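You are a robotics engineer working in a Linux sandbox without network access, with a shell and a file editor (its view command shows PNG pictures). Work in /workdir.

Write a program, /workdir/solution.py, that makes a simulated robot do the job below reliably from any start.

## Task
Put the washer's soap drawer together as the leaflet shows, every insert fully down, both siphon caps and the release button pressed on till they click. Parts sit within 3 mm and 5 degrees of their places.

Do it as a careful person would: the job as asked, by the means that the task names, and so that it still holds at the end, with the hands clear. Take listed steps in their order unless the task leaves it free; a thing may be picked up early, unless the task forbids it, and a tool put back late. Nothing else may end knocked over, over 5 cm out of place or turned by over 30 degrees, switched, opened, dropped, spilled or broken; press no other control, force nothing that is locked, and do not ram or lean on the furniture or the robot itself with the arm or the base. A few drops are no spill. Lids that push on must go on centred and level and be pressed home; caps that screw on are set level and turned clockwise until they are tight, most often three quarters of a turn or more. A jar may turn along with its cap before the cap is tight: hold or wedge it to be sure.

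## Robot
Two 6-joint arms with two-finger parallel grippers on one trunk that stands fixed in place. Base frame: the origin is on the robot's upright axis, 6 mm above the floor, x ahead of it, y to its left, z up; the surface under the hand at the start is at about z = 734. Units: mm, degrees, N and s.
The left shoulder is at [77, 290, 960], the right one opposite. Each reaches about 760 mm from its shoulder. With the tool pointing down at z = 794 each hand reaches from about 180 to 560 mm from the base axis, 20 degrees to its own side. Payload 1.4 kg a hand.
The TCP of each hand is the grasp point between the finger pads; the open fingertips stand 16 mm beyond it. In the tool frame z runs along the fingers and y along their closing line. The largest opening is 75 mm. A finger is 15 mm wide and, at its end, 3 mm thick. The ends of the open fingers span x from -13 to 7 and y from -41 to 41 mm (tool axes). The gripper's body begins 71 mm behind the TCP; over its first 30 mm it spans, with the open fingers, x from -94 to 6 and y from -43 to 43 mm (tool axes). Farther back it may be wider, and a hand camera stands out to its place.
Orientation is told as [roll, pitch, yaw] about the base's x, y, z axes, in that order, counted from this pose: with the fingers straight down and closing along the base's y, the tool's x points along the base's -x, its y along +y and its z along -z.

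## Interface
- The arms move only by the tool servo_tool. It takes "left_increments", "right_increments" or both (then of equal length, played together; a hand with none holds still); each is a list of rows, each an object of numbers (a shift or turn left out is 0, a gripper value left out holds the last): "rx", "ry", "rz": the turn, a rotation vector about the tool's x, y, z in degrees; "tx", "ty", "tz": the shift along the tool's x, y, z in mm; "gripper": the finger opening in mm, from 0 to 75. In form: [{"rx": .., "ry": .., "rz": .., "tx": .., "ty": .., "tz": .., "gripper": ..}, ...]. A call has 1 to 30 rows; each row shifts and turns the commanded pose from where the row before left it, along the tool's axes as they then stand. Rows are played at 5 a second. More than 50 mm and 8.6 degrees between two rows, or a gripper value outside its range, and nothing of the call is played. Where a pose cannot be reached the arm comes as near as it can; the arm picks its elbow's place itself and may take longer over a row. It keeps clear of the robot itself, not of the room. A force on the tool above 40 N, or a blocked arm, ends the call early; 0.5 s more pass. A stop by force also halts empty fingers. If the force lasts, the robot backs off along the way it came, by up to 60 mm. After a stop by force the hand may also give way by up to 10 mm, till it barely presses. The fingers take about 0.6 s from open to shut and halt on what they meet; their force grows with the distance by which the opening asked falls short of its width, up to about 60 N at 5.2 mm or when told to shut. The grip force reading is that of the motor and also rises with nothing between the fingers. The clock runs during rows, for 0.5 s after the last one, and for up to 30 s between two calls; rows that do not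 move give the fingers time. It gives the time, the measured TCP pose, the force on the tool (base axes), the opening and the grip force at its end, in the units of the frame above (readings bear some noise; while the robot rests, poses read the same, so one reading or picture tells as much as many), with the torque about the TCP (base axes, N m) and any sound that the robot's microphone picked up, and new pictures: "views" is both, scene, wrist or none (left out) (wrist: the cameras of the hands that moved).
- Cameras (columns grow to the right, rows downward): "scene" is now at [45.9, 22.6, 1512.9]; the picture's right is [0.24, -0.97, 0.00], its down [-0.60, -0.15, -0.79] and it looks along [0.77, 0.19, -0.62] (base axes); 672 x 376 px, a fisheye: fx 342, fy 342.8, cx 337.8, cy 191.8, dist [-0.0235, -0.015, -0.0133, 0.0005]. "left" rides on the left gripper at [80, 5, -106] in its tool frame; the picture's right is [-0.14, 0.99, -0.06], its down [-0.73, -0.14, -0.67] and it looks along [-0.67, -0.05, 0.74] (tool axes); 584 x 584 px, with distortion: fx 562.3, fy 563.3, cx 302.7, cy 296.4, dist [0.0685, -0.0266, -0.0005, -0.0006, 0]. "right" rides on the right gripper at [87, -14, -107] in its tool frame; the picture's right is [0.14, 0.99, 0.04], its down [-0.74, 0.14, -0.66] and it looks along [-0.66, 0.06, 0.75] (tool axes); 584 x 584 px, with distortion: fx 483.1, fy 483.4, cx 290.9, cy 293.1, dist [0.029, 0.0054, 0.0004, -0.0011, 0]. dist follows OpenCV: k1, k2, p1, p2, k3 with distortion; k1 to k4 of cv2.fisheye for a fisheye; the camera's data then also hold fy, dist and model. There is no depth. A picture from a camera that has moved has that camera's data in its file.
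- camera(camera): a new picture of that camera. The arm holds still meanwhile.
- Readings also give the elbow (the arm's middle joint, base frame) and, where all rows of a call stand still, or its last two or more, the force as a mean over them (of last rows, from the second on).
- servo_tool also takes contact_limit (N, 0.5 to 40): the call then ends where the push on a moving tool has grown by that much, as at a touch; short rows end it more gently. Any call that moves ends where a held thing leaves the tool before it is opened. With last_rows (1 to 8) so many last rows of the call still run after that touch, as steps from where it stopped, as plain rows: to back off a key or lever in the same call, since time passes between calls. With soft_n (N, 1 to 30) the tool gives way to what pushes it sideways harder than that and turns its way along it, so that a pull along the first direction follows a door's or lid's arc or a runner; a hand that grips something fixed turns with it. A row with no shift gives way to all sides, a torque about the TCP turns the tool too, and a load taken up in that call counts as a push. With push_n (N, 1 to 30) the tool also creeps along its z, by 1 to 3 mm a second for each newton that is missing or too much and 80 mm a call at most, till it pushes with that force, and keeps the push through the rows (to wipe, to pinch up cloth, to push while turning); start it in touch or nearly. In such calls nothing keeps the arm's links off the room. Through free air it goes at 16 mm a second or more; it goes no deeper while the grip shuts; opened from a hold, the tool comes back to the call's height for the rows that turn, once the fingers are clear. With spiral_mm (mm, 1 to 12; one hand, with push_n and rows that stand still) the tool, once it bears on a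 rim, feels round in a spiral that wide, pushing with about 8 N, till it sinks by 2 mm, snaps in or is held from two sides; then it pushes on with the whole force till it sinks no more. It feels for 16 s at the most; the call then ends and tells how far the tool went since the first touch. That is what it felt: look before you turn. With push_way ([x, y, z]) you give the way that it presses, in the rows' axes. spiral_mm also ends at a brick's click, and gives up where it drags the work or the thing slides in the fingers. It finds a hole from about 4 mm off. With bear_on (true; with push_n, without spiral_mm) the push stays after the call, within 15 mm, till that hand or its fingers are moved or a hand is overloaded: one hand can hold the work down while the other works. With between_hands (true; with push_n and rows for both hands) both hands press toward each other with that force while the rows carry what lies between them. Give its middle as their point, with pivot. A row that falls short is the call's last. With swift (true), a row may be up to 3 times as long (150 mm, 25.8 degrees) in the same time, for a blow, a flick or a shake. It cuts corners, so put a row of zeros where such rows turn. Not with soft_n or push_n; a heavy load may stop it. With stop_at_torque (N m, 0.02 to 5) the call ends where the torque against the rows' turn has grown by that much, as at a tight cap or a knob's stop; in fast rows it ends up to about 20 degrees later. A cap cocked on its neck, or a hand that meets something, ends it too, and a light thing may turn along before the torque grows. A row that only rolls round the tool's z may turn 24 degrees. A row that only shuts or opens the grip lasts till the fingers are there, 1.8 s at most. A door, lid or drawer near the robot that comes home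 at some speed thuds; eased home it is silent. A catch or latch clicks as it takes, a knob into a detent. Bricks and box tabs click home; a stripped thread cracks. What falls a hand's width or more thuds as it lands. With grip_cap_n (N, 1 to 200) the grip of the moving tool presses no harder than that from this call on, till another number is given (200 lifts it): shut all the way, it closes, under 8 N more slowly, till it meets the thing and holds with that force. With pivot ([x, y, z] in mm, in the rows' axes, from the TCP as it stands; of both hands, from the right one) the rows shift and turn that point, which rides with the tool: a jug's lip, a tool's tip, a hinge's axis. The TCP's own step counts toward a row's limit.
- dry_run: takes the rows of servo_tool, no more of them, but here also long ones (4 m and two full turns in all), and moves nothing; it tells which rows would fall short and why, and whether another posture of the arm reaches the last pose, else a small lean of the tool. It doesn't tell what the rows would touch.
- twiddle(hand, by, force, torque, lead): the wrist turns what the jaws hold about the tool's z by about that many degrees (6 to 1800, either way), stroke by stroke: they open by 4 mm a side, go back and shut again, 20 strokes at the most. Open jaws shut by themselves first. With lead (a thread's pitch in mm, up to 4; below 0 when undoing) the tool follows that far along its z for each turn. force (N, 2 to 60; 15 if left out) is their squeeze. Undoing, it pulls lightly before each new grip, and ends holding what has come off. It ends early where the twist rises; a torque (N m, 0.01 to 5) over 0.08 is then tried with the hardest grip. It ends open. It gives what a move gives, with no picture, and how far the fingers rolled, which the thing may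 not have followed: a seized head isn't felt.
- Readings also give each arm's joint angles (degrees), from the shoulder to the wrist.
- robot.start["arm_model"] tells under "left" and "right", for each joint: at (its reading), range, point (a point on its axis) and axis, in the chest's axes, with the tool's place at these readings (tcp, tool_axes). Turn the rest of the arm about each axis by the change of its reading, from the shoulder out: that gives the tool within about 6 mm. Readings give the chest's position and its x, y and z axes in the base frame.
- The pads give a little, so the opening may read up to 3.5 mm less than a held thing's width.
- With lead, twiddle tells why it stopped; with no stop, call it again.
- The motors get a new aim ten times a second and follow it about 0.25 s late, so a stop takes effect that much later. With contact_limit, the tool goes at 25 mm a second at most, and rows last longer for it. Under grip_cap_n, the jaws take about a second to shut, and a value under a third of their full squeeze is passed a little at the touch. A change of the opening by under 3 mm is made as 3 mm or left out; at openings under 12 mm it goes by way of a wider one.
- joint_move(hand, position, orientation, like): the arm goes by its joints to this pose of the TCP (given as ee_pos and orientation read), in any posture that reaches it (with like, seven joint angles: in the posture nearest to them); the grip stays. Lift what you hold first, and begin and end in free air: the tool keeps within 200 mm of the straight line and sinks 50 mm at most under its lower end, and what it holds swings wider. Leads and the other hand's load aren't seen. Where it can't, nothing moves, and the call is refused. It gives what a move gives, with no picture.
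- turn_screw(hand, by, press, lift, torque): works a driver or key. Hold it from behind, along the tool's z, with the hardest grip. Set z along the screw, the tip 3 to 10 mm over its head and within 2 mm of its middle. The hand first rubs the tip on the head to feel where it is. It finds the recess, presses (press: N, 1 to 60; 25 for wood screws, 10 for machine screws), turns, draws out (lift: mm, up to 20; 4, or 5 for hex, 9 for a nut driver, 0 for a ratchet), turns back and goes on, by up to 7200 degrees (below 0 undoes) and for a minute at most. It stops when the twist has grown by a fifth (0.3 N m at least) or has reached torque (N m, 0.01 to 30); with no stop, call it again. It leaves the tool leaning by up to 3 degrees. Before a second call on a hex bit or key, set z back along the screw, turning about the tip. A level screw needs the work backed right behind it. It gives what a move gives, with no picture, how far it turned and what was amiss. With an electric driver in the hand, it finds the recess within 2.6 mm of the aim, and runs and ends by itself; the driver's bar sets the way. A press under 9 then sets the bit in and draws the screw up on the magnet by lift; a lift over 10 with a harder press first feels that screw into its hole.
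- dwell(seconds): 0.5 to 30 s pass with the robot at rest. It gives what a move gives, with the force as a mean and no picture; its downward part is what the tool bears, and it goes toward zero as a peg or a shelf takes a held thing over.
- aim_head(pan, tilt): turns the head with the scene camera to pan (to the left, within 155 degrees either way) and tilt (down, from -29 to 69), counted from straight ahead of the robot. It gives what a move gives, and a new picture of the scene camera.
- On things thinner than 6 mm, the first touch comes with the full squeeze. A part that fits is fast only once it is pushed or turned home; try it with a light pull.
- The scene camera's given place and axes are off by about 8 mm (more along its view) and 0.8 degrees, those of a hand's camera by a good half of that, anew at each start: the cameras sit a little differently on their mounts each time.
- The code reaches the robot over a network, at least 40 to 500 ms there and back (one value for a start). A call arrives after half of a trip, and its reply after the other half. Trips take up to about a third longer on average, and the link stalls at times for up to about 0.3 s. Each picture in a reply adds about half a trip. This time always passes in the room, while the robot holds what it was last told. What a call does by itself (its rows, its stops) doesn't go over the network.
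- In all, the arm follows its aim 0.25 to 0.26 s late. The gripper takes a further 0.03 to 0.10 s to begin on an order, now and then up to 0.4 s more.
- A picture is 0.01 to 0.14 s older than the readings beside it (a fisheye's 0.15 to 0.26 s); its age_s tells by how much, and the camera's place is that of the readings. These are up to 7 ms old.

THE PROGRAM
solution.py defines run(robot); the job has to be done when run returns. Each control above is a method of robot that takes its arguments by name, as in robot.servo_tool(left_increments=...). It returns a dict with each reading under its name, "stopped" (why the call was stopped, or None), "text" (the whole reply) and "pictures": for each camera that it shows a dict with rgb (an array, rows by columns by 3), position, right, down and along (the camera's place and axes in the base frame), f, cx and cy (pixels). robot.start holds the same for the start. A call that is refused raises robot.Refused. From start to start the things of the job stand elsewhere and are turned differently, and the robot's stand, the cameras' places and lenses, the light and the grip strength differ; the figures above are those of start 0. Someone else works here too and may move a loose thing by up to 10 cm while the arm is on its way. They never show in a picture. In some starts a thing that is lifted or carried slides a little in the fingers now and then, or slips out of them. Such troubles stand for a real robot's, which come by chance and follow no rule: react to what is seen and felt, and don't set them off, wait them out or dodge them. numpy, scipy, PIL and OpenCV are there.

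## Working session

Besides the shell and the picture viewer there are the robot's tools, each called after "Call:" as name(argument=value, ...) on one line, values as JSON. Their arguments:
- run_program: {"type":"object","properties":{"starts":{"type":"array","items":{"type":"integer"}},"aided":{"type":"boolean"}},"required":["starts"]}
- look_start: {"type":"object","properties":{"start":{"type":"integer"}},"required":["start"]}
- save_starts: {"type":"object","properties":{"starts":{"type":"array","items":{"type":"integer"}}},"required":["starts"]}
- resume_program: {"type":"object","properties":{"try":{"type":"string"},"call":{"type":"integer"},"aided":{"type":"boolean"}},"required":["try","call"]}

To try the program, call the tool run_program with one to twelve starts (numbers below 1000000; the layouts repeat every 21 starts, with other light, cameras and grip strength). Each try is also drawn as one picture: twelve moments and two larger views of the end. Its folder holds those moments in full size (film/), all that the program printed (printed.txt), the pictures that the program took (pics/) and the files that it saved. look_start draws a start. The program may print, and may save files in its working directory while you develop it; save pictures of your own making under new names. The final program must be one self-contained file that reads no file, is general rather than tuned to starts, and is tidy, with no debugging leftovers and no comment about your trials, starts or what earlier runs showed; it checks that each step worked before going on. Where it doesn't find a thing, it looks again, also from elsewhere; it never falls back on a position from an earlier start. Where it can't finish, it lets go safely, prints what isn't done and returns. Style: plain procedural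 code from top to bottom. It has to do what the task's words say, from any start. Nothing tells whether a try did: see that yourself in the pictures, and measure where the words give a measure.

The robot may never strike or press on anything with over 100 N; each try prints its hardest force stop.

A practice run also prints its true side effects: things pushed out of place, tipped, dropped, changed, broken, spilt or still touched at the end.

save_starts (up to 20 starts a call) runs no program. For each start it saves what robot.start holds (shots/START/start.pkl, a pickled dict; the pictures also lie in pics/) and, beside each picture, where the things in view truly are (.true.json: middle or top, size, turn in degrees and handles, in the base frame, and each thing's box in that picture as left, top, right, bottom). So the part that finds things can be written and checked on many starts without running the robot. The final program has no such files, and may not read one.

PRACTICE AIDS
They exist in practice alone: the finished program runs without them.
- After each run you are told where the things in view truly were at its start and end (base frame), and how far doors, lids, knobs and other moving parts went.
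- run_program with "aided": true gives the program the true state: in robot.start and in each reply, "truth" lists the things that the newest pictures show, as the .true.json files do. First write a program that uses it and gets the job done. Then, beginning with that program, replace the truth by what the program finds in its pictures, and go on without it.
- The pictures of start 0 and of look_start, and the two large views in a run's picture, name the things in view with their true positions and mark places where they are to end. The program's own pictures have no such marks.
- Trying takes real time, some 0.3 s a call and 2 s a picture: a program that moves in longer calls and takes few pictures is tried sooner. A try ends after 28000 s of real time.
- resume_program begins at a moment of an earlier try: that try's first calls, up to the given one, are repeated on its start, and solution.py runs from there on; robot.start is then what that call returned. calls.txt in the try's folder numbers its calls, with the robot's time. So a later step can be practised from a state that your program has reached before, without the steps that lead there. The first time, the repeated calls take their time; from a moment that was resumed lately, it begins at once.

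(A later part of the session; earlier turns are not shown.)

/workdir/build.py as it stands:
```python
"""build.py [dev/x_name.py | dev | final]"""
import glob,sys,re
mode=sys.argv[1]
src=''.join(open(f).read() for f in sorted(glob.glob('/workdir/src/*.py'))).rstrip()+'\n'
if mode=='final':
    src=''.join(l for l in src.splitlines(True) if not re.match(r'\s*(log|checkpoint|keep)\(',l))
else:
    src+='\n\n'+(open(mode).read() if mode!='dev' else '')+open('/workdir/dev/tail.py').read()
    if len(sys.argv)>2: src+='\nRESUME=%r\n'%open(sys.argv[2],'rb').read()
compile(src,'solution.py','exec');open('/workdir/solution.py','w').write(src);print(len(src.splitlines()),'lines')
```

```bash
cd /workdir && ls && python build.py final && python dev/unused.py; awk 'length>120' solution.py | wc -l; wc -l solution.py; cp solution.py final_048.py; diff final_044.py solution.py | head -200
```

```text
build.py
dev
final_029.py
final_043.py
final_044.py
pics
runs
shots
solution.py
src
start0
survey.py
2243 lines
unused global run
0
2243 solution.py
466c466,467
<             "grips": [((0, 0, 19), Y, 16, 0), ((0, 0, 11), Y, 16, 0.6), ((0, 0, 14), Z, 28, 1.5)],
---
>             "grips": [((0, 0, 19), Y, 16, 0), ((0, 0, 11), Y, 16, 0.6), ((0, 0, 14), Z, 28, 1.5),
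>                       ((4.5, 0, 14), Z, 28, 5)],
469c470,471
<                "grips": [((0, 0, 8.5), Y, 20, 0), ((0, 0, 5.5), Y, 20, 0.3), ((0, 0, 7), Z, 14, 1.5)],
---
>                "grips": [((0, 0, 8.5), Y, 20, 0), ((0, 0, 5.5), Y, 20, 0.3), ((0, 0, 7), Z, 14, 1.5),
>                          ((5, 0, 7), Z, 14, 5)],
485a488
> ROUND_KINDS = ("cap", "button")
619,620d621
<     cost = ((np.maximum(12 - room, 0) / 6) ** 2 + (np.maximum(60 - bend, 0) / 14) ** 2
<             + (q[..., 4] / 60) ** 2 + (np.maximum(q[..., 2] - 125, 0) / 15) ** 2)
622,623c623,627
<     wary = placed_balls(tools, np.c_[centres, (85, 90, 70, 48)])
<     off_trunk = (box_distance(TRUNK["boxes"], wary[..., :3]) > wary[..., 3]).all(-1) & (wary[..., 0, 0] > 240)
---
>     wary = placed_balls(tools, np.c_[centres, (85, 90, 20, 48)])
>     to_trunk = box_distance(TRUNK["boxes"], wary[..., :3]) - wary[..., 3]
>     cost = ((np.maximum(12 - room, 0) / 6) ** 2 + (np.maximum(60 - bend, 0) / 14) ** 2 + (q[..., 4] / 60) ** 2
>             + (np.maximum(q[..., 2] - 125, 0) / 15) ** 2 + np.maximum(50 - to_trunk[..., 2], 0) / 5)
>     off_trunk = (to_trunk > 0).all(-1) & (wary[..., 0, 0] > 240)
716c720
<     if KINDS[kind]["alike"] is not ALL_TURNS:
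---
>     if kind not in ROUND_KINDS:
726c730
<     if spins is ALL_TURNS and abs(place[2, 2]) < 0.3:
---
>     if kind in ROUND_KINDS and abs(place[2, 2]) < 0.3:
746,747c750
<     is_round = KINDS[kind]["alike"] is ALL_TURNS
<     stops = stops_for(part, KINDS[kind]["rests"] if is_round else [UPRIGHT])
---
>     stops = stops_for(part, KINDS[kind]["rests"] if kind in ROUND_KINDS else [UPRIGHT])
751c754
<     leans = np.arange(-2, 3) if is_round or kind == "strainer" else np.zeros(1, int)
---
>     leans = np.arange(-2, 3) if kind in (*ROUND_KINDS, "strainer") else np.zeros(1, int)
815c818
<     if cost > 2 * MAKESHIFT:
---
>     if cost > 2 * MAKESHIFT and kind not in ROUND_KINDS:
```

Call:
run_program(starts=[8415,8417,5013,2031])

```text
start 8415: the program ran to its end; ended at 1039 s after 514 calls; force stops 0; side effects: none; picture: runs/049_start8415/film.png
truly, at the start (base frame, mm): grey divider middle [475.0, 225.0, 781.0], turned 76.0 degrees; green liquid gate middle [601.0, 181.0, 781.0], turned 77.0 degrees; yellow strainer middle [436.0, -226.0, 781.0], turned 50.0 degrees; blue grille middle [682.0, -334.0, 760.0], turned 1.0 degrees; front panel middle [556.0, 324.0, 783.0], turned 88.0 degrees; blue siphon cap middle [613.0, -38.0, 758.0], turned 179.0 degrees; blue siphon cap middle [684.0, -280.0, 746.0], turned -3.0 degrees; orange release button middle [504.0, -384.0, 745.0], turned -30.0 degrees; soap drawer middle [511.0, -28.0, 774.0], turned -90.0 degrees; drawer work board middle [551.0, -16.0, 751.0], turned -90.0 degrees
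truly, at the end (base frame, mm): grey divider middle [541.0, -17.0, 785.0], turned 90.0 degrees; green liquid gate middle [483.0, 8.0, 785.0], turned 90.0 degrees; yellow strainer middle [482.0, -102.0, 785.0], turned 90.0 degrees; blue grille middle [541.0, -72.0, 802.0], turned 90.0 degrees; front panel middle [511.0, 104.0, 784.0], turned -90.0 degrees; blue siphon cap middle [541.0, 41.0, 773.0], turned 165.0 degrees; orange release button middle [511.0, -145.0, 794.0], turned -43.0 degrees
The soap drawer is put together.

start 8417: the program ran to its end; ended at 1113 s after 523 calls; force stops 0; side effects: none; picture: runs/049_start8417/film.png
truly, at the start (base frame, mm): grey divider middle [444.0, 116.0, 785.0], turned 93.0 degrees; green liquid gate middle [565.0, 148.0, 785.0], turned 95.0 degrees; yellow strainer middle [515.0, -278.0, 785.0], turned -132.0 degrees; blue grille middle [604.0, -393.0, 765.0], turned 167.0 degrees; front panel middle [445.0, 175.0, 787.0], turned -64.0 degrees; blue siphon cap middle [569.0, 108.0, 762.0], turned 84.0 degrees; blue siphon cap middle [516.0, 98.0, 762.0], turned 101.0 degrees; soap drawer middle [507.0, -90.0, 778.0], turned -85.0 degrees; drawer work board middle [546.0, -75.0, 755.0], turned -85.0 degrees
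truly, at the end (base frame, mm): grey divider middle [535.0, -76.0, 789.0], turned 95.0 degrees; green liquid gate middle [474.0, -56.0, 789.0], turned 95.0 degrees; yellow strainer middle [484.0, -166.0, 789.0], turned -85.0 degrees; blue grille middle [540.0, -131.0, 805.0], turned -85.0 degrees; front panel middle [494.0, 41.0, 788.0], turned -85.0 degrees; blue siphon cap middle [529.0, -18.0, 776.0], turned -145.0 degrees
The soap drawer is put together.

start 5013: the program ran to its end; ended at 935 s after 512 calls; force stops 0; side effects: none; picture: runs/049_start5013/film.png
truly, at the start (base frame, mm): grey divider middle [476.0, 225.0, 776.0], turned 76.0 degrees; green liquid gate middle [601.0, 181.0, 776.0], turned 77.0 degrees; yellow strainer middle [436.0, -226.0, 776.0], turned 50.0 degrees; blue grille middle [681.0, -335.0, 754.0], turned 1.0 degrees; front panel middle [556.0, 324.0, 778.0], turned 88.0 degrees; orange release button middle [504.0, -384.0, 740.0], turned -30.0 degrees; soap drawer middle [511.0, -28.0, 769.0], turned -90.0 degrees; drawer work board middle [551.0, -16.0, 746.0], turned -90.0 degrees
truly, at the end (base frame, mm): grey divider middle [541.0, -17.0, 780.0], turned 90.0 degrees; green liquid gate middle [482.0, 8.0, 780.0], turned 90.0 degrees; yellow strainer middle [482.0, -102.0, 780.0], turned 90.0 degrees; blue grille middle [541.0, -73.0, 796.0], turned 90.0 degrees; front panel middle [511.0, 104.0, 779.0], turned -90.0 degrees; blue siphon cap middle [541.0, 41.0, 767.0], turned 167.0 degrees
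The soap drawer is put together.

start 2031: the program ran to its end; ended at 488 s after 140 calls; force stops 0; side effects: none; picture: runs/049_start2031/film.png
truly, at the start (base frame, mm): grey divider middle [475.0, 125.0, 783.0], turned 76.0 degrees; green liquid gate middle [601.0, 81.0, 783.0], turned 77.0 degrees; yellow strainer middle [436.0, -326.0, 783.0], turned 50.0 degrees; blue grille middle [681.0, -434.0, 762.0], turned 1.0 degrees; front panel middle [556.0, 224.0, 785.0], turned 88.0 degrees; blue siphon cap middle [613.0, -138.0, 760.0], turned 179.0 degrees; blue siphon cap middle [684.0, -380.0, 748.0], turned -3.0 degrees; orange release button middle [504.0, -484.0, 747.0], turned -30.0 degrees
truly, at the end (base frame, mm): grey divider middle [475.0, 125.0, 783.0], turned 76.0 degrees; green liquid gate middle [601.0, 81.0, 783.0], turned 77.0 degrees; yellow strainer middle [436.0, -326.0, 783.0], turned 50.0 degrees; blue grille middle [681.0, -434.0, 762.0], turned 1.0 degrees; front panel middle [556.0, 224.0, 785.0], turned 88.0 degrees; blue siphon cap middle [613.0, -138.0, 760.0], turned 179.0 degrees; blue siphon cap middle [684.0, -380.0, 748.0], turned -3.0 degrees; orange release button middle [504.0, -484.0, 747.0], turned -30.0 degrees
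Stopped because the divider is not to be found. Not done: first siphon cap, second siphon cap, divider, grille, liquid gate, strainer, release button, front panel.
```

```bash
cd /workdir && ls runs/049_start2031 runs/049_start2031/pics | head -80; cat runs/049_start2031/printed.txt; cut -c1-110 runs/049_start2031/calls.txt | head -150
```

```text
runs/049_start2031:
calls.txt
film
film.png
pics
printed.txt
solution.py

runs/049_start2031/pics:
000_left.json
000_left.png
000_right.json
000_right.png
000_scene.json
000_scene.png
003_scene.json
003_scene.png
006_left.json
006_left.png
009_left.json
009_left.png
011_left.json
011_left.png
014_left.json
014_left.png
016_left.json
016_left.png
020_right.json
020_right.png
023_right.json
023_right.png
025_right.json
025_right.png
028_right.json
028_right.png
030_right.json
030_right.png
033_right.json
033_right.png
036_right.json
036_right.png
041_scene.json
041_scene.png
044_left.json
044_left.png
047_left.json
047_left.png
049_left.json
049_left.png
052_left.json
052_left.png
055_left.json
055_left.png
058_left.json
058_left.png
061_left.json
061_left.png
064_left.json
064_left.png
067_left.json
067_left.png
070_right.json
070_right.png
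073_right.json
073_right.png
075_right.json
075_right.png
078_right.json
078_right.png
080_right.json
080_right.png
083_right.json
083_right.png
085_right.json
085_right.png
088_left.json
088_left.png
090_left.json
090_left.png
093_left.json
Stopped because the divider is not to be found. Not done: first siphon cap, second siphon cap, divider, grille, liquid gate, strainer, release button, front panel.
1 1.1 s joint_move
2 2.1 s joint_move
3 3.4 s aim_head
4 12.1 s servo_tool
5 12.2 s camera
6 23.3 s servo_tool
7 23.4 s camera
8 27.7 s servo_tool
9 27.8 s camera
10 32.3 s servo_tool
11 32.3 s camera
12 36.7 s servo_tool
13 36.7 s camera
14 42.8 s servo_tool
15 46.2 s servo_tool
16 46.3 s camera
17 59.6 s servo_tool
18 59.7 s camera
19 64.0 s servo_tool
20 64.0 s camera
21 68.7 s servo_tool
22 68.7 s camera
23 72.7 s servo_tool
24 72.8 s camera
25 75.8 s servo_tool
26 75.9 s camera
27 80.9 s servo_tool
28 80.9 s camera
29 85.8 s servo_tool
30 105.3 s servo_tool
31 106.9 s servo_tool
32 108.0 s aim_head
33 114.7 s servo_tool
34 114.8 s camera
35 121.6 s servo_tool
36 121.6 s camera
37 127.2 s servo_tool
38 127.2 s camera
39 135.0 s servo_tool
40 135.0 s camera
41 146.5 s servo_tool
42 146.5 s camera
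43 157.6 s servo_tool
44 157.7 s camera
45 168.1 s servo_tool
46 168.2 s camera
47 179.1 s servo_tool
48 179.2 s camera
49 190.8 s servo_tool
50 190.9 s camera
51 201.8 s servo_tool
52 201.9 s camera
53 212.7 s servo_tool
54 212.7 s camera
55 221.8 s servo_tool
56 221.9 s camera
57 231.6 s servo_tool
58 231.6 s camera
59 241.5 s servo_tool
60 241.6 s camera
61 250.6 s servo_tool
62 250.7 s camera
63 259.1 s servo_tool
64 259.2 s camera
65 267.8 s servo_tool
66 267.8 s camera
67 276.2 s servo_tool
68 276.3 s camera
69 283.9 s servo_tool
70 284.0 s camera
71 294.8 s servo_tool
72 294.9 s camera
73 306.0 s servo_tool
74 306.1 s camera
75 314.8 s servo_tool
76 317.6 s servo_tool
77 318.7 s aim_head
78 325.6 s servo_tool
79 325.7 s camera
80 329.5 s servo_tool
81 329.5 s camera
82 334.0 s servo_tool
83 334.0 s camera
84 340.1 s servo_tool
85 340.2 s camera
86 346.6 s servo_tool
87 346.6 s camera
88 352.3 s servo_tool
89 352.4 s camera
90 357.7 s servo_tool
91 357.7 s camera
92 363.1 s servo_tool
93 363.1 s camera
94 368.8 s servo_tool
95 368.8 s camera
96 374.7 s servo_tool
97 374.8 s camera
98 380.5 s servo_tool
99 380.5 s camera
100 385.8 s servo_tool
101 385.9 s camera
102 391.3 s servo_tool
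103 391.3 s camera
104 396.5 s servo_tool
105 396.6 s camera
106 399.9 s servo_tool
107 400.0 s camera
108 404.8 s servo_tool
109 404.8 s camera
110 410.6 s servo_tool
111 410.6 s camera
112 414.5 s servo_tool
113 414.6 s camera
114 418.3 s servo_tool
115 418.3 s camera
116 423.0 s servo_tool
117 423.2 s camera
118 428.5 s servo_tool
119 428.6 s camera
120 433.8 s servo_tool
121 433.9 s camera
122 437.7 s servo_tool
123 437.7 s camera
124 440.7 s servo_tool
125 440.7 s camera
126 444.9 s servo_tool
127 445.0 s camera
128 452.0 s servo_tool
129 452.1 s camera
130 457.9 s servo_tool
131 457.9 s camera
132 463.0 s servo_tool
133 463.0 s camera
134 469.1 s servo_tool
135 469.1 s camera
136 475.6 s servo_tool
137 479.3 s servo_tool
138 479.4 s camera
139 483.6 s servo_tool
140 487.8 s servo_tool
```

View /workdir/runs/049_start2031/film.png

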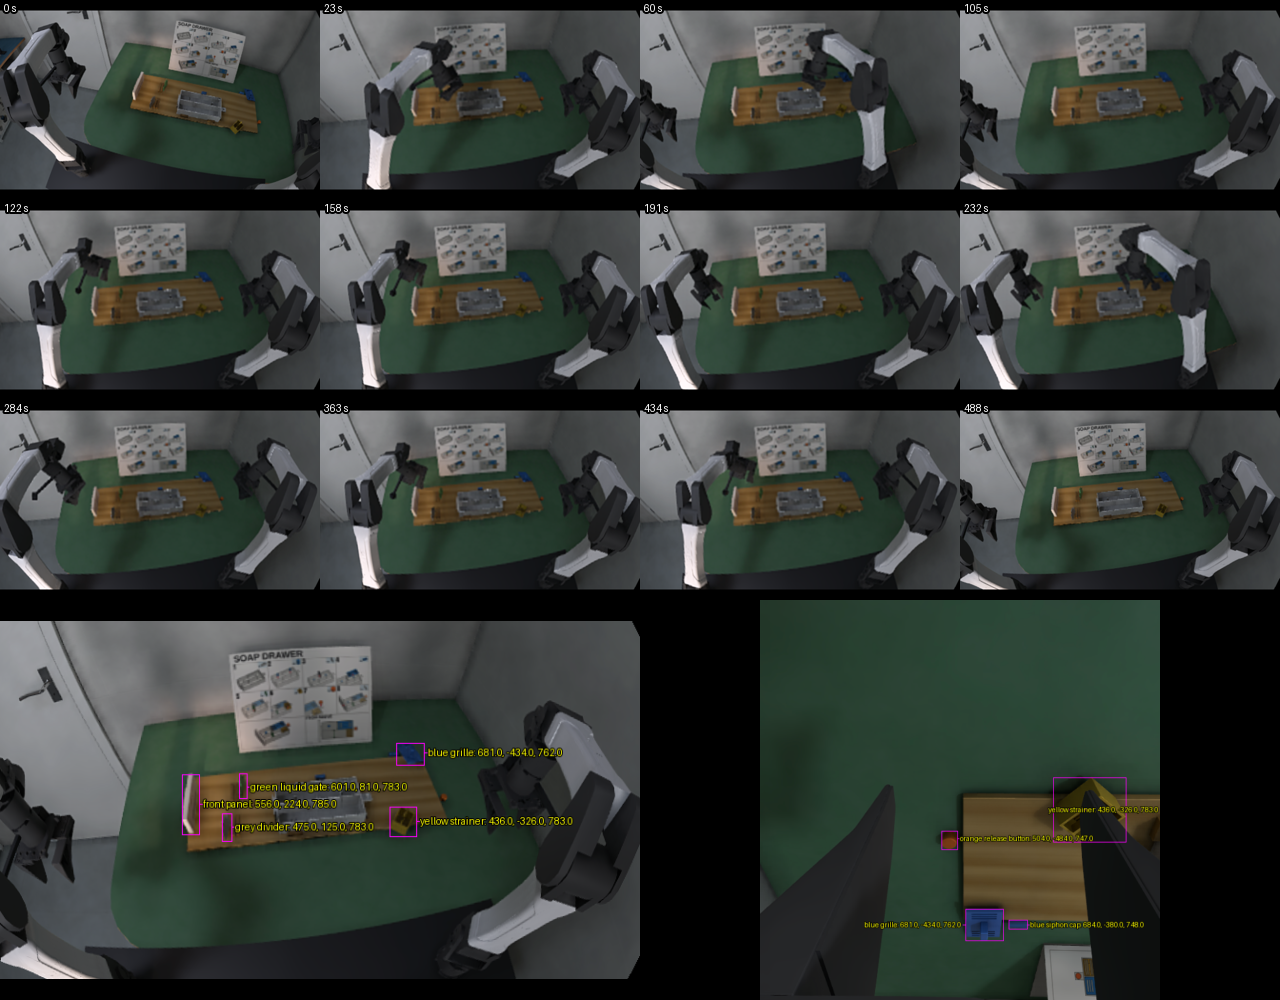

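```bash
cd /workdir && ls src dev; wc -l src/*; ls -d runs/*2031*; cat dev/pics.py
```

```text
dev:
aim.py
b1.py
b2.py
berth.py
btn.py
btn2.py
bundle.py
col.py
col2.py
col3.py
col4.py
col5.py
col6.py
coldata.py
colev.py
colopt.py
colplot.py
colplot2.py
colplot3.py
cover.py
dp3.pkl
drift.py
drift2.py
ed.py
ends.py
f1.py
gt.py
gt2.py
ih.py
joints.py
k0.py
k1.py
k2.py
k3.py
k4.py
k5.py
lib.py
load.py
low.py
m1.py
m2.py
m3.py
m4.py
m5.py
m6.py
mem.py
miss.py
moves.py
near.py
p1.py
p2.py
p3.py
pics.py
pos.py
probe.py
q.py
rd.py
rd2.py
rel.py
rt.py
sc.py
seats.py
show.py
slides.py
slips.py
slope.py
stands.py
stats.py
stress.py
sum.sh
sv.py
tail.py
tilt.py
tk.py
tk2.py
tk3.py
unused.py
v.py
verify.py
verify2.py
verify3.py
w1.py
w2.py
why.py
x_a.py
x_b.py
x_body.py
x_c.py
x_caps.py
x_d.py
x_drop.py
x_f.py
x_fric.py
x_g.py
x_grip.py
x_h.py
x_i.py
x_j.py
x_photo.py
x_survey.py
x_sync.py

src:
a_kin.py
b_vision.py
c_things.py
d_plan.py
e_arm.py
f_look.py
g_find.py
h_handle.py
i_insert.py
z_run.py
   123 src/a_kin.py
   279 src/b_vision.py
   101 src/c_things.py
   324 src/d_plan.py
   297 src/e_arm.py
   276 src/f_look.py
   342 src/g_find.py
   208 src/h_handle.py
   238 src/i_insert.py
    86 src/z_run.py
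  2274 total
runs/031_start2031
runs/032_start2031
runs/049_start2031
"""pics.py rundir name name ... [rundir name ...] -> /tmp/m.png"""
import cv2,numpy as np,sys,glob,os
t=[]
for a in sys.argv[1:]:
    if os.path.isdir(a): d=a;continue
    f=glob.glob(f'{d}/pics/{a}_*.png')[0];im=cv2.imread(f)
    im=im[40:376,150:486] if 'scene' in f else im[::-1,::-1]
    im=cv2.resize(im.copy(),(400,400));im=np.clip(im*(100/im.mean()),0,255).astype(np.uint8)
    cv2.putText(im,d[-4:]+' '+os.path.basename(f)[:-4],(5,20),0,0.6,(0,255,255),2);t.append(im)
while len(t)%4: t.append(t[0]*0)
cv2.imwrite('/tmp/m.png',np.vstack([np.hstack(t[i:i+4]) for i in range(0,len(t),4)]))
```

```bash
cd /workdir && grep -n "^def \|^[A-Z_]* = " solution.py | awk -F'[:(]' '{printf "%s:%s  ", $1, $2}' | sed 's/def //g' | fold -w 200
```

```text
18:HANDS =   19:SIDE = {"left"  20:ARM_BASE = {hand  21:DOWN = np.diag  22:JOINT_LOW = np.array  23:JOINT_HIGH = np.array  24:WRIST_IN_TOOL = np.array  29:batches  34:unit  39:turn  44:turn_vector  48
:angle_between  52:turn_onto  60:pose  68:apply  72:shifted  76:forward  88:inverse  109:read_pose  114:jacobian  127:FAR = 9999.0  130:inside  140:make_shape  173:blocked  193:outline  211:smoothed  
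215:make_view  228:edged  236:project  251:sight_lines  258:at_height  263:pick_pixels  270:in_sight  279:edge_normals  287:clearness  293:edge_strength  297:match_edges  320:nudged  326:difference  3
32:trust  338:fit_edges  366:edge_maps  381:score_shifts  396:shift_grid  409:mirrored  413:rib_pair  417:LANE = 29.25  418:BOARD_THICKNESS = 12.0  419:DRAWER_BOXES =   424:DRAWER_ROUNDS = [  426:BLOC
KS = mirrored  427:RACKS = [  428:BOARD_BOX =   430:DRAWER = make_shape  431:STATION = make_shape  432:FIXTURES = make_shape  433:BOARD = make_shape  434:GROUND = make_shape  435:LEAFLET_LEAN = 25.0  
436:LEAFLET = make_shape  437:LEAFLET_FOOT = make_shape  439:CAP = make_shape  440:BUTTON = make_shape  443:STRAINER = make_shape  446:GRILLE = make_shape  449:PANEL = make_shape  452:HALF_TURNS = [po
se  453:FINE_TURNS = [pose  454:ALL_TURNS = FINE_TURNS[  456:BORE = shift_grid  457:PULL_FIELD =   459:MAKESHIFT = 12  464:KINDS = {  488:ROUND_KINDS =   493:STEPS = [dict  507:PINCH = np.array  508:F
INGERTIP = 16.0  509:WIDE_OPEN = 75.0  510:OVER_DRAWER = 64.0  511:STAND_OFF = pose  512:SPARES =   513:FINGER_BALLS = np.array  517:HAND_BALLS = np.array  519:TRUNK = make_shape  520:HANDY_SPOTS =   
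521:GRIP_ANGLES = np.arange  522:REGRIP_COST = {"cap"  524:ARMS = {hand  525:WORLD = {"parts"  528:hand_balls  535:placed_balls  540:arm_balls  555:box_distance  563:clearances  576:ball_gap  580:othe
rs_than  584:shapes_besides  588:things_besides  592:screens_for  597:obstacles_besides  602:ground_height  609:resting  617:posture_cost  631:grip_table  650:straddling  658:room_cost  672:grip_costs
  692:stops_for  718:levelled  725:plan_taking  746:plan_regrips  768:plan_hand_over  794:plan_move  831:STIFFNESS = np.radians  832:FIRST_LEADS = np.array  833:SLOW_FRICTION = np.array  836:ERROR_SPR
EADS = np.array  843:weight_torques  852:model_tool  859:true_tool  865:tool_now  869:joints_for  878:within_reach  889:balls_at  893:other_hand  897:note_readings  907:jump  917:play  941:lead_for  9
48:relax  954:jog  966:follow  982:go_straight  992:point_slopes  999:lead_for_force  1004:lean_on  1015:wrist_change  1026:nudge_wrist  1035:settle  1046:raised  1057:path_room  1066:parked  1070:get
_clear  1081:travel  1108:come_over  1116:rise  1125:GAZE = unit  1128:finger_edges  1139:hand_blocks  1151:mask_arms  1168:hand_view  1175:view_joints  1198:look_at  1203:search_about  1226:find_stat
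ion  1239:find_leaflet  1250:fit_fingers  1264:root_information  1270:mount_with  1275:calibration_misses  1289:calibrate  1312:head_view  1323:azimuth_of  1327:get_bearings  1344:overview  1361:TOUR 
= [  1368:survey  1400:SURFACES = {"drawer"  1403:COLOURS = [  1413:tints  1418:learn_tints  1428:has_colour  1438:covered  1447:beyond_table  1455:votes  1473:singled_out  1480:likely_spots  1497:mag
nification  1501:best_shift  1512:colour_share  1522:fit_part  1532:leaning_guess  1543:fit_on_ground  1553:pose_near  1573:right_way_round  1591:locate  1609:is_located  1617:track  1630:track_lying 
 1640:mend  1647:shapes_in_hands  1652:registered  1662:best_look  1670:inspect  1694:search_for  1717:find_parts  1736:lose  1746:check_hold  1752:lift  1765:jog_level  1774:descend  1790:scoop  1801
:grasp  1820:take  1843:hand_over  1871:see_in_hand  1892:let_go  1901:set_down  1920:put_aside  1936:with_caps  1943:shows_drawer  1969:find_drawer_again  1986:watch  1998:views_of  2003:take_aim  20
14:misplacement  2020:tool_for  2026:line_up  2043:land  2059:feel_in  2087:has_snapped  2091:push_home  2112:press_on  2125:is_seated  2137:insert  2164:is_in_the_way  2172:next_move  2199:do_step  2
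223:run  
```

```bash
cd /workdir && cat src/g_find.py; sed -n 195,276p src/f_look.py
```

```text
# ---------------------------------------------------------------------------
# Finding the parts: roughly by their colours, exactly by their edges
# ---------------------------------------------------------------------------
# A tint is log(red / green) and log(blue / green). Each camera learns those of three surfaces at these points.
SURFACES = {"drawer": shift_grid(45, 8) * (2, 1, 0) + 40 * Z, "board": shift_grid(110, 10) * (3, 1, 0) + (0, 40, 1),
            "table": shift_grid(450, 20) * (1, 0.5, 0) + (0, -40, 1 - BOARD_THICKNESS)}
# Each colour with the surface that it is told against, its tint from there, and its spread.
COLOURS = [("blue", "drawer", (-0.6, 0.43), (0.28, 0.14)), ("green", "drawer", (-0.48, -0.68), (0.2, 0.15)),
           ("yellow", "board", (0, -0.63), (0.1, 0.29)), ("yellow", "board", (0.14, -0.3), (0.05, 0.12)),
           ("orange", "board", (0.43, -0.42), (0.1, 0.3)), ("yellow or orange", "board", (0.19, -1), (0.06, 0.3)),
           ("grey", "drawer", (0.03, -0.04), (0.07, 0.08)), ("grey", "table", (0.15, -0.02), (0.04, 0.06)),
           ("ground", "board", (0.03, 0), (0.09, 0.11)), ("ground", "board", (0.17, -0.08), (0.05, 0.12)),
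           ("ground", "table", (0.03, 0), (0.07, 0.09))]
# The merits of a fit that may show a part, and of one that clearly does.
FAINT, CLEAR = 0.33, 0.44


def tints(rgb):
    levels = np.log(rgb + np.float32(3))
    return levels[..., ::2] - levels[..., 1:2]


def learn_tints(views):
    screens = [(STATION, WORLD["board"])]
    for surface, points in SURFACES.items():
        points = apply(WORLD["board"], points)
        for camera in {view["camera"] for view in views}:
            pixels = [pick_pixels(view["rgb"], project(view, points[in_sight(view, points, screens)]))
                      for view in views if view["camera"] == camera]
            WORLD["tints"][camera, surface] = np.median(tints(np.vstack(pixels)), 0)


def has_colour(view, colour):
    if "colours" not in view:
        seen, misfits = tints(view["rgb"]), []
        for _, surface, tint, spread in COLOURS:
            off = (seen - np.float32(WORLD["tints"][view["camera"], surface] + tint)) / np.float32(spread)
            misfits.append(off[..., 0] ** 2 + off[..., 1] ** 2 + 2 * float(np.log(spread).sum()))
        view["colours"] = np.argmin(misfits, 0).astype(np.uint8)
    return np.array([colour in entry[0] for entry in COLOURS])[view["colours"]]


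def covered(view, shape, place):
    """The pixels that a shape covers, with a margin."""
    mask, points = np.zeros(view["range"].shape, np.uint8), apply(place, shape["points"])
    points = points[apply(inv(view["pose"]), points)[:, 2] > 20]
    if len(points):
        cv2.fillConvexPoly(mask, cv2.convexHull(project(view, points).astype(np.int32)), 1)
    return cv2.dilate(mask, np.ones((3, 3), np.uint8), iterations=1 if view["fisheye"] else 4) > 0


def beyond_table(view):
    """The pixels that show the room round the table."""
    top = cv2.erode(has_colour(view, "ground").astype(np.uint8), np.ones((5, 5), np.uint8))
    patches = [patch for patch in cv2.findContours(top, cv2.RETR_EXTERNAL, cv2.CHAIN_APPROX_SIMPLE)[0]
               if cv2.contourArea(patch) > 0.01 * top.size]
    return cv2.fillConvexPoly(top * 0, cv2.convexHull(np.vstack(patches)), 1) == 0 if patches else top < 0


def votes(view, part, place=None):
    """For each pixel 1 if it may show the part, -1 if it does not, and 0 if something known is in the way.
    With the part's rough pose, only what stands before it is in the way."""
    kind = KINDS[part["kind"]]
    matching, unknown = has_colour(view, kind["colour"]), view["range"] < FAR
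    if place is None:
        unknown |= covered(view, LEAFLET, WORLD["leaflet"]) | beyond_table(view)
        unknown |= covered(view, LEAFLET_FOOT, WORLD["leaflet"] @ pose(rotation=turn(X * LEAFLET_LEAN)))
    known = [(DRAWER, WORLD["drawer"], "grey")]
    for other in others_than(part):
        known.append((KINDS[other["kind"]]["shape"], other["pose"], KINDS[other["kind"]]["colour"]))
    for shape, where, colour in known:
        before = place is None or blocked(shape, apply(inv(where), view["pose"][:3, 3]),
                                          apply(inv(where) @ place, kind["shape"]["filling"])).any()
        unknown |= covered(view, shape, where) & np.where(matching, has_colour(view, colour), before)
    return cv2.GaussianBlur(np.where(unknown, 0, np.where(matching, 1, -1)).astype(np.float32), (0, 0), 1)


def singled_out(view, part, ballot):
    """A view with the votes for a part, and with only the edges next to that part's colour."""
    near = cv2.dilate(has_colour(view, KINDS[part["kind"]]["colour"]).astype(np.uint8), np.ones((9, 9), np.uint8))
    weight = (0.05 + 0.95 * cv2.GaussianBlur(near.astype(np.float32), (0, 0), 1))[..., None]
    return dict(edged(view, weight), ballot=ballot)


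def likely_spots(part, views, ballots, count):
    """Points above the ground that have the part's colour in all views, the best first."""
    shape = KINDS[part["kind"]]["shape"]
    grid = np.stack(np.meshgrid(np.arange(170, 800, 5.0), np.arange(-600, 600, 5.0), [0.0], indexing="ij"), -1)[:, :, 0]
    grid[..., 2] = ground_height(grid)
    layers = [sum(pick_pixels(ballot, project(view, grid + height * Z)) for view, ballot in zip(views, ballots))
              for height in np.arange(5, shape["size"][2], 15)]
    merit, spots = ndimage.gaussian_filter(np.square(np.maximum(layers, 0)).sum(0), norm(shape["size"]) / 25), []
    for _, place in part.get("doubtful", ()):
        merit[norm((grid - apply(place, shape["middle"]))[..., :2], axis=-1) < 0.4 * norm(shape["size"]) + 10] = 0
    for _ in range(count):
        if merit.max() > 0.01:
            spots.append(grid.reshape(-1, 3)[merit.argmax()])
            merit[norm(grid - spots[-1], axis=-1) < 0.4 * norm(shape["size"]) + 10] = 0
    return spots


def magnification(view, point):
    return view["focal"][0] / norm(view["pose"][:3, 3] - point)


def best_shift(shape, place, shifts, views, reluctance=0.0):
    """The best agreement of edges and colour over these shifts of a pose, and the pose that has it."""
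    filling, scores = apply(place, shape["filling"][:30]) + shifts[:, None], -reluctance * norm(shifts, axis=1)
    for view in views:
        blur = 2.5 * max(magnification(view, place[:3, 3]), 1.3)
        blur = view["blur"] if abs((view["blur"] or 0) - blur) < 1.5 else int(blur + 0.5)
        scores += (score_shifts(view, shape, place, shifts, blur, 70)
                   + 0.4 * pick_pixels(view["ballot"], project(view, filling)).mean(1))
    return scores.max(), shifted(place, shifts[scores.argmax()])


def colour_share(part, place, views, screens):
    """How much of a part at this pose has the part's colour, where it is in sight."""
    kind, hits = KINDS[part["kind"]], []
    points = apply(place, kind["shape"]["filling"])
    for view in views:
        pixels = project(view, points[in_sight(view, points, screens)])
        hits += list(pick_pixels(has_colour(view, kind["colour"]), pixels))
    return np.sum(hits) / (len(hits) + 1)


def fit_part(part, views, place, belief, reaches=(7, 5, 3, 2, 1.5), expected=None, pivot=None):
    """An edge fit of a part, with a merit that also counts its colour. Sheen pales that, so it counts
    for less where the part is expected."""
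    screens = screens_for(part)
    fit = fit_edges(views, KINDS[part["kind"]]["shape"], place, belief, reaches, screens, expected, pivot)
    fit["merit"] = fit["score"] * np.interp(colour_share(part, fit["pose"], views, screens), (0, 0.85),
                                            (0 if expected is None else 0.7, 1))
    return fit


def leaning_guess(shape, place, views):
    """Tip a pose about, step by step, while that improves it."""
    shifts = np.vstack([shift_grid(5, 2.5) + height * Z for height in (-5, -2.5, 0, 2.5, 5)])
    score = -np.inf
    for angle in (10, 10, 10, 5, 5, 2.5):
        for axis in (X, -X, Y, -Y, Z, -Z):
            tipped = nudged(place, np.r_[0, 0, 0, angle * axis], apply(place, shape["middle"]))
            score, place = max((score, place), best_shift(shape, tipped, shifts, views), key=lambda choice: choice[0])
    return place


def fit_on_ground(part, views, place, belief):
    """A fit of a part whose merit is less if it lies in the ground or in a rack, or hovers."""
    fit, shape = fit_part(part, views, place, belief), KINDS[part["kind"]]["shape"]
    on_board = inv(WORLD["board"]) @ fit["pose"]
    gap = box_distance(GROUND["boxes"], apply(on_board, shape["points"])).min()
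    buried = inside(FIXTURES, apply(on_board, shape["filling"])).mean()
    fit["merit"] *= np.interp(gap, (-6, -3, 5, 15), (0.75, 1, 1, 0.85)) * np.interp(buried, (0.15, 0.4), (1, 0.5))
    return fit


def pose_near(part, spot, views):
    """The best fit of a part that lies about this spot in any way."""
    kind = KINDS[part["kind"]]
    shape, size = kind["shape"], norm(kind["shape"]["size"])
    shifts, firsts, seconds = shift_grid(8 + size / 6, 1.5 + size / 60), [], []
    for rest in kind["rests"]:
        span = 360 // len(kind["alike"]) if abs(rest[2, 2]) > 0.9 else 360
        guesses = [best_shift(shape, resting(shape, spot, turn(Z * yaw) @ rest), shifts, views)
                   for yaw in np.arange(0, span, 15 if size < 50 else 7.5 if rest is UPRIGHT else 12)]
        guesses.sort(key=lambda guess: -guess[0])
        firsts.append(guesses[0][1])
        seconds += [guess for _, guess in guesses if norm(turn_vector(guess @ inv(firsts[-1]))) > 25][:1]
    fits = [fit_on_ground(part, views, guess, trust([5, 5, 1, 0.3, 0.3, 8])) for guess in firsts + seconds]
    best = max(fits, key=lambda fit: fit["merit"])
    for guess in firsts if best["merit"] < 0.55 else ():
        fit = fit_on_ground(part, views, leaning_guess(shape, guess, views), trust([4] * 6))
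        best = fit if fit["merit"] > best["merit"] + 0.06 else best
    return best


def right_way_round(part, place, views, evidence=0.0):
    """A part's pose with its dark mark on the side where the views show it, and how sure that is."""
    if "mark" not in KINDS[part["kind"]]:
        return place, np.inf
    mark, around, inward, shade, turn_over = KINDS[part["kind"]]["mark"]
    for sign, side in ((1, place), (-1, place @ turn_over)):
        for view in views:
            sight = apply(side, np.mean(mark, 0)) - view["pose"][:3, 3]
            facing = unit(sight) @ side[:3, :3] @ inward
            breadth = facing * 9 * view["focal"][0] / norm(sight)
            if breadth > 5 and in_sight(view, apply(side, mark), screens_for(part)).all():
                exact = fit_part(part, [edged(view)], side, trust([2, 2, 2, 0.1, 0.1, 0.1]), (3, 2))["pose"]
                dark, light = (np.median(pick_pixels(view["rgb"], project(view, apply(exact, points))).mean(-1))
                               for points in (mark, around))
                log("   end", sign, facing, dark / (light + 1))
                evidence += sign * facing * np.clip((shade - dark / (light + 1)) / (0.6 - 0.6 * shade), -1.2, 2)
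    return place if evidence >= 0 else place @ turn_over, abs(evidence)


def locate(part, views):
    """Search these views for a part. Gives the best fit, or None."""
    ballots, best = [votes(view, part) for view in views], None
    for spot in likely_spots(part, views, ballots, 3 + len(views) // 6):
        near = spot + shift_grid(20, 10) + 15 * Z
        sharpness = [in_sight(view, near, screens_for(part)).mean() ** 2 * magnification(view, spot) for view in views]
        some = [index for index in np.argsort(sharpness)[::-1][:3] if sharpness[index] > 0.05]
        if some:
            fit = pose_near(part, spot, [singled_out(views[index], part, ballots[index]) for index in some])
            log("   spot", part["kind"], spot, np.array(some), fit["merit"], fit["score"])
            best = fit if best is None or fit["merit"] > best["merit"] else best
            if best["merit"] > CLEAR:
                break
    if best is None or best["merit"] < 0.2:
        return None
    best["pose"], best["sureness"] = right_way_round(part, best["pose"], views)
    return best


def is_located(part, views):
    """Whether these views show a part; if so, its pose is noted."""
    fit = locate(part, views)
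    if fit and fit["merit"] > FAINT:
        part.update(pose=fit["pose"], sureness=fit["sureness"], merit=fit["merit"])
    return part["pose"] is not None


def track(part, views, place, belief, shifts, turns=((0, 0, 0),), pivot=None):
    """Fit a part that is near this pose, by about one of the shifts and turns."""
    shape, views = KINDS[part["kind"]]["shape"], [singled_out(view, part, votes(view, part, place)) for view in views]
    pivot = apply(place, shape["middle"]) if pivot is None else pivot
    guesses = [best_shift(shape, nudged(place, np.r_[0, 0, 0, angles], pivot), shifts, views, 0.005)
               for angles in turns]
    guesses.sort(key=lambda guess: -guess[0])
    fits = [fit_part(part, views, guess, belief, expected=place, pivot=pivot)
            for _, guess in guesses[:2] + [(0, place)]]
    fit = max(fits, key=lambda choice: choice["merit"] - 0.005 * norm(difference(choice["pose"], place, pivot)[:3]))
    keep("track", part["kind"], views, fit, place, belief, shifts, turns, pivot, WORLD["parts"], WORLD["drawer"])
    return fit


def track_lying(part, views, height_doubt):
    """Fit a part about where it was seen last. The flatter the view, the more a miss is put down to height."""
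    tilted = np.abs(part["pose"][2, :3]).max() < 0.995 and abs(part["pose"][2, 2]) > 0.1
    sight = unit((views[-1]["pose"] - part["pose"])[:3, 3])
    plane = turn_onto(Z, sight + max(12 * sight[2] - 4, 0.15) * Z)
    belief = trust([4, 4, height_doubt] + [3 if tilted else 0.2] * 2 + [5])
    belief[:3, :3] = plane @ belief[:3, :3] @ plane.T
    return track(part, views, part["pose"], belief, shift_grid(12, 1.2, *plane.T[:2]), np.outer((-6, 0, 6), Z))


def mend(view, place, found):
    """Mend the poses of a hand's view and of its arm, knowing the true place of a thing that the view has at found."""
    arm, tool = ARMS[view["camera"]], model_tool(view["camera"], view["q"])
    view["pose"] = place @ inv(found) @ view["pose"]
    arm["mend"] = tool[:3, 3], difference(view["pose"] @ inv(arm["mount"]), tool, tool[:3, 3])


def shapes_in_hands():
    return [(KINDS[arm["held"]["kind"]]["shape"], tool_now(hand) @ arm["held"]["in_hand"])
            for hand, arm in ARMS.items() if arm["held"]]


def registered(view):
    """A hand's view, its pose mended by what it shows of the drawer and the board."""
    pivot = at_height(view, view["centre"] * (1, 0.6), WORLD["board"][2, 3])[0]
    fit = fit_edges([edged(view)], STATION, WORLD["board"], trust([2] * 3 + [0.3] * 3), (7, 5, 3, 2, 1.5),
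                    shapes_besides() + shapes_in_hands(), pivot=pivot)
    log("  registered", fit["score"], fit["count"], difference(fit["pose"], WORLD["board"], pivot))
    if fit["score"] > 0.5 and fit["count"] > 100:
        mend(view, WORLD["board"], fit["pose"])
    return view


def best_look(robot, target, azimuths, distance, elevation, screens):
    """Look at a point with the hand that can do it best."""
    choices = {hand: view_joints(hand, target, azimuths, distance, elevation, 80, screens=screens) for hand in HANDS}
    hand = min(HANDS, key=lambda hand: choices[hand][1] + norm(tool_now(hand)[:3, 3] - target) / 600)
    travel(robot, hand, choices[hand][0], WIDE_OPEN)
    return registered(hand_view(robot, hand))


def inspect(robot, part):
    """Look closely at a part whose pose is known roughly. Tells whether it is there."""
    shape, views, enough = KINDS[part["kind"]]["shape"], [], FAINT if part.get("faint") else CLEAR
    azimuths, elevation = range(0, 360, 15), 58
    if part["pose"][2, 2] > 0.9 and shape["size"][0] < 0.2 * shape["size"][1]:
        azimuths, elevation = azimuth_of(part["pose"][:3, 0]) + np.array([-30, 0, 30, 150, 180, 210]), 50
    for _ in range(3):
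        if part["sureness"] < 1 and abs(part["pose"][2, 2]) < 0.5:
            azimuths, elevation = azimuth_of(part["pose"][:3, 2]) + np.array([0, 180]) + (0, 25, -25)[len(views)], 45
        views.append(best_look(robot, apply(part["pose"], shape["middle"]), azimuths, 170 + norm(shape["size"]) / 2,
                               elevation, screens_for(part)))
        fit = track_lying(part, views, 0.7)
        if fit["merit"] < 0.5:
            fit = max([fit, locate(part, views) or fit], key=lambda choice: choice["merit"])
        log("inspect", part["kind"], fit["merit"], difference(fit["pose"], part["pose"], fit["pivot"]))
        part["merit"] = fit["merit"]
        if fit["merit"] > FAINT:
            evidence = 0.0 if "sureness" in fit else part["sureness"]
            part["pose"], part["sureness"] = right_way_round(part, fit["pose"], views, evidence)
            if part["sureness"] > 0.5 and fit["merit"] > (enough if len(views) > 1 else 0.5):
                return True
        azimuths = azimuth_of(views[-1]["pose"][:3, 2]) + np.array([-70, 70])
    return fit["merit"] > enough


def search_for(robot, part):
    """Look for a part where the head sees its colour and where it was last, then all over the board.
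    If nothing is clearly the part, what is most like it will do."""
    part.update(doubtful=[], faint=False)
    head, views = overview(robot), []
    spots = likely_spots(part, [head], [votes(head, part)], 3) + [part[key] for key in ("last",) if key in part]
    stops = [(spot, azimuth, 300, 65) for spot in spots for azimuth in (-40, 40)]
    stops += [(apply(WORLD["board"], (*target, 25)), azimuth + 15, distance + 40, elevation + 10)
              for _, target, azimuth, distance, elevation in TOUR]
    for target, azimuth, distance, elevation in stops:
        views = views[-3:] + [best_look(robot, target + 10 * Z, [azimuth], distance, elevation, screens_for(part))]
        if is_located(part, [head] + views):
            if inspect(robot, part):
                part["doubtful"] = []
                return
            part["doubtful"].append((part["merit"], part["pose"]))
            part["pose"] = None
    merit, place = max(part.pop("doubtful"), key=lambda choice: choice[0], default=(0, None))
    if merit < FAINT:
        raise Trouble(f"the {part['kind']} is not to be found")
    part.update(pose=place, sureness=0, faint=True)


def find_parts(robot):
    """Find all parts in the views of the survey, the larger of each colour first."""
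    views = WORLD.pop("views")
    learn_tints(views)
    views = [registered(view) if view["camera"] in HANDS else view for view in views]
    for kind in ("grille", "strainer", "gate", "panel", "divider", "cap", "cap", "button"):
        part = {"kind": kind, "pose": None}
        WORLD["parts"].append(part)
        if not is_located(part, views):
            search_for(robot, part)
    for part in WORLD["parts"]:
        if part["merit"] < CLEAR and not inspect(robot, part):
            part["pose"] = None
            search_for(robot, part)


        mask_arms(view)
        fit = find_station(view)
        if fit["score"] > 0.35:
            return view, fit["pose"]
    raise Trouble("the drawer is not to be seen")


def azimuth_of(direction):
    return float(np.degrees(np.arctan2(direction[1], direction[0])))


def get_bearings(robot):
    """Park the arms and find the drawer and the leaflet with the head."""
    note_readings(robot.start)
    for hand in HANDS:
        view = dict(make_view(robot.start["pictures"][hand]), gap=ARMS[hand]["gap"])
        mount = inv(read_pose(robot.start, hand)) @ view["pose"]
        ARMS[hand].update({"given mount": mount}, mount=mount, errors=np.zeros(24), offsets=np.zeros(6),
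                          leads=FIRST_LEADS.copy(), held=None, mend=(np.zeros(3), np.zeros(6)))
        fit_fingers(hand, [view])
        jump(robot, hand, forward(hand, parked(hand)))
    view, board = head_view(robot)
    station = np.r_[board[:3, 3], azimuth_of(board[:3, 0])]
    WORLD.update({"station by head": station}, station=station, board=board, drawer=board)
    WORLD.update(leaflet=find_leaflet(view)["pose"], views=[dict(view, board=inv(view["pose"]) @ board)])
    calibrate()


def overview(robot):
    """Park the arms and look with the head. If the board has moved, all on it has moved along."""
    for hand in HANDS:
        travel(robot, hand, parked(hand))
    view, board = head_view(robot)
    change = np.r_[board[:3, 3], azimuth_of(board[:3, 0])] - WORLD["station by head"]
    log("overview", change)
    if norm(change[:2]) > 4 or abs(change[3]) > 1:
        move = nudged(np.eye(4), np.r_[change[:2], 0, 0, 0, change[3]], WORLD["board"][:3, 3])
        for part in others_than(None):
            if ground_height(part["pose"][:3, 3]) > WORLD["board"][2, 3] - 1:
                part["pose"] = move @ part["pose"]
        WORLD.update({"station by head": WORLD["station by head"] + change},
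                     board=move @ WORLD["board"], drawer=move @ WORLD["drawer"])
    return dict(view, pose=WORLD["board"] @ inv(board) @ view["pose"])


# Views over the whole board: hand, target in the drawer's frame, azimuth, distance, elevation.
TOUR = [("right", (10, 0), 20, 360, 55), ("right", (0, 30), 90, 300, 55), ("right", (0, 100), 50, 330, 75),
        ("right", (50, 10), -40, 270, 62), ("right", (260, 100), -20, 360, 60), ("right", (270, -60), -30, 360, 65),
        ("right", (220, 0), 100, 360, 45),
        ("left", (-30, 0), -30, 360, 55), ("left", (-60, 20), -95, 290, 62), ("left", (-210, 30), -85, 360, 50),
        ("left", (-250, 50), -10, 360, 58), ("left", (-260, 30), 75, 340, 55)]


def survey(robot):
    """Look over the board with both hands, and calibrate them on the way."""
    for hand in HANDS:
        views = []
        for _, target, azimuth, distance, elevation in (stop for stop in TOUR if stop[0] == hand):
            known = sum(seen["hand"] == hand for seen in WORLD["sightings"])
            view = look_at(robot, hand, apply(WORLD["board"], (*target, 25)), [azimuth], distance, elevation,
                           95 if known else 130)
            fit = search_about(view, STATION, WORLD["board"], *((60, 9), (24, 3), (12, 1.5))[min(known, 2)])
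            views.append(view)
            log("tour", hand, target, round(fit["score"], 2), fit["count"], difference(fit["pose"], WORLD["board"], fit["pivot"]))
            if fit["score"] > 0.5 and fit["count"] > 120:
                WORLD["sightings"].append({"hand": hand, "q": view["q"], "torques": weight_torques(hand, view["q"]),
                                           "drawer": inv(view["pose"]) @ fit["pose"], "pivot": fit["pivot"],
                                           "weights": root_information(fit, [0.7] * 3 + [0.15] * 3)})
                calibrate()
        if sum(seen["hand"] == hand for seen in WORLD["sightings"]) < 2:
            raise Trouble(f"the {hand} hand's camera does not find the drawer")
        fit_fingers(hand, views)
        WORLD["views"] += views
        travel(robot, hand, parked(hand))
    calibrate()
    for view in WORLD["views"]:
        if view["camera"] in HANDS:
            view["pose"] = true_tool(view["camera"], view["q"]) @ ARMS[view["camera"]]["mount"]
        else:
            view["pose"] = WORLD["board"] @ inv(view["board"])
```

```bash
cd /workdir && ls runs/049_start2031/pics/*.png | xargs -n1 basename | tr '\n' ' '; python dev/pics.py runs/049_start2031 003 006 009 011 014 016 044 047 049 052 088 090; cat runs/031_start2031/printed.txt | tail -3;  cat runs/032_start2031/printed.txt | tail -3
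```

```text
000_left.png 000_right.png 000_scene.png 003_scene.png 006_left.png 009_left.png 011_left.png 014_left.png 016_left.png 020_right.png 023_right.png 025_right.png 028_right.png 030_right.png 033_right.png 036_right.png 041_scene.png 044_left.png 047_left.png 049_left.png 052_left.png 055_left.png 058_left.png 061_left.png 064_left.png 067_left.png 070_right.png 073_right.png 075_right.png 078_right.png 080_right.png 083_right.png 085_right.png 088_left.png 090_left.png 093_left.png 095_left.png 098_left.png 101_scene.png 103_left.png 105_left.png 107_left.png 110_left.png 112_left.png 114_left.png 116_left.png 119_left.png 121_left.png 123_right.png 125_right.png 128_right.png 130_right.png 132_left.png 134_left.png 136_left.png 139_right.png 141_left.png 143_left.png 145_left.png 147_right.png 150_right.png 152_left.png 154_left.png 156_left.png 158_left.png 161_left.png 163_left.png 165_left.png 168_right.png Stopped because the second siphon cap cannot be gripped where it lies. Not done: second siphon cap, divider, grille, liquid gate, strainer, release button, front panel.
calls 229 pics 84 sim 501 real 808 wait 380 mem 242
calls 909 pics 214 sim 1412 real 2248 wait 1778 mem 242
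```

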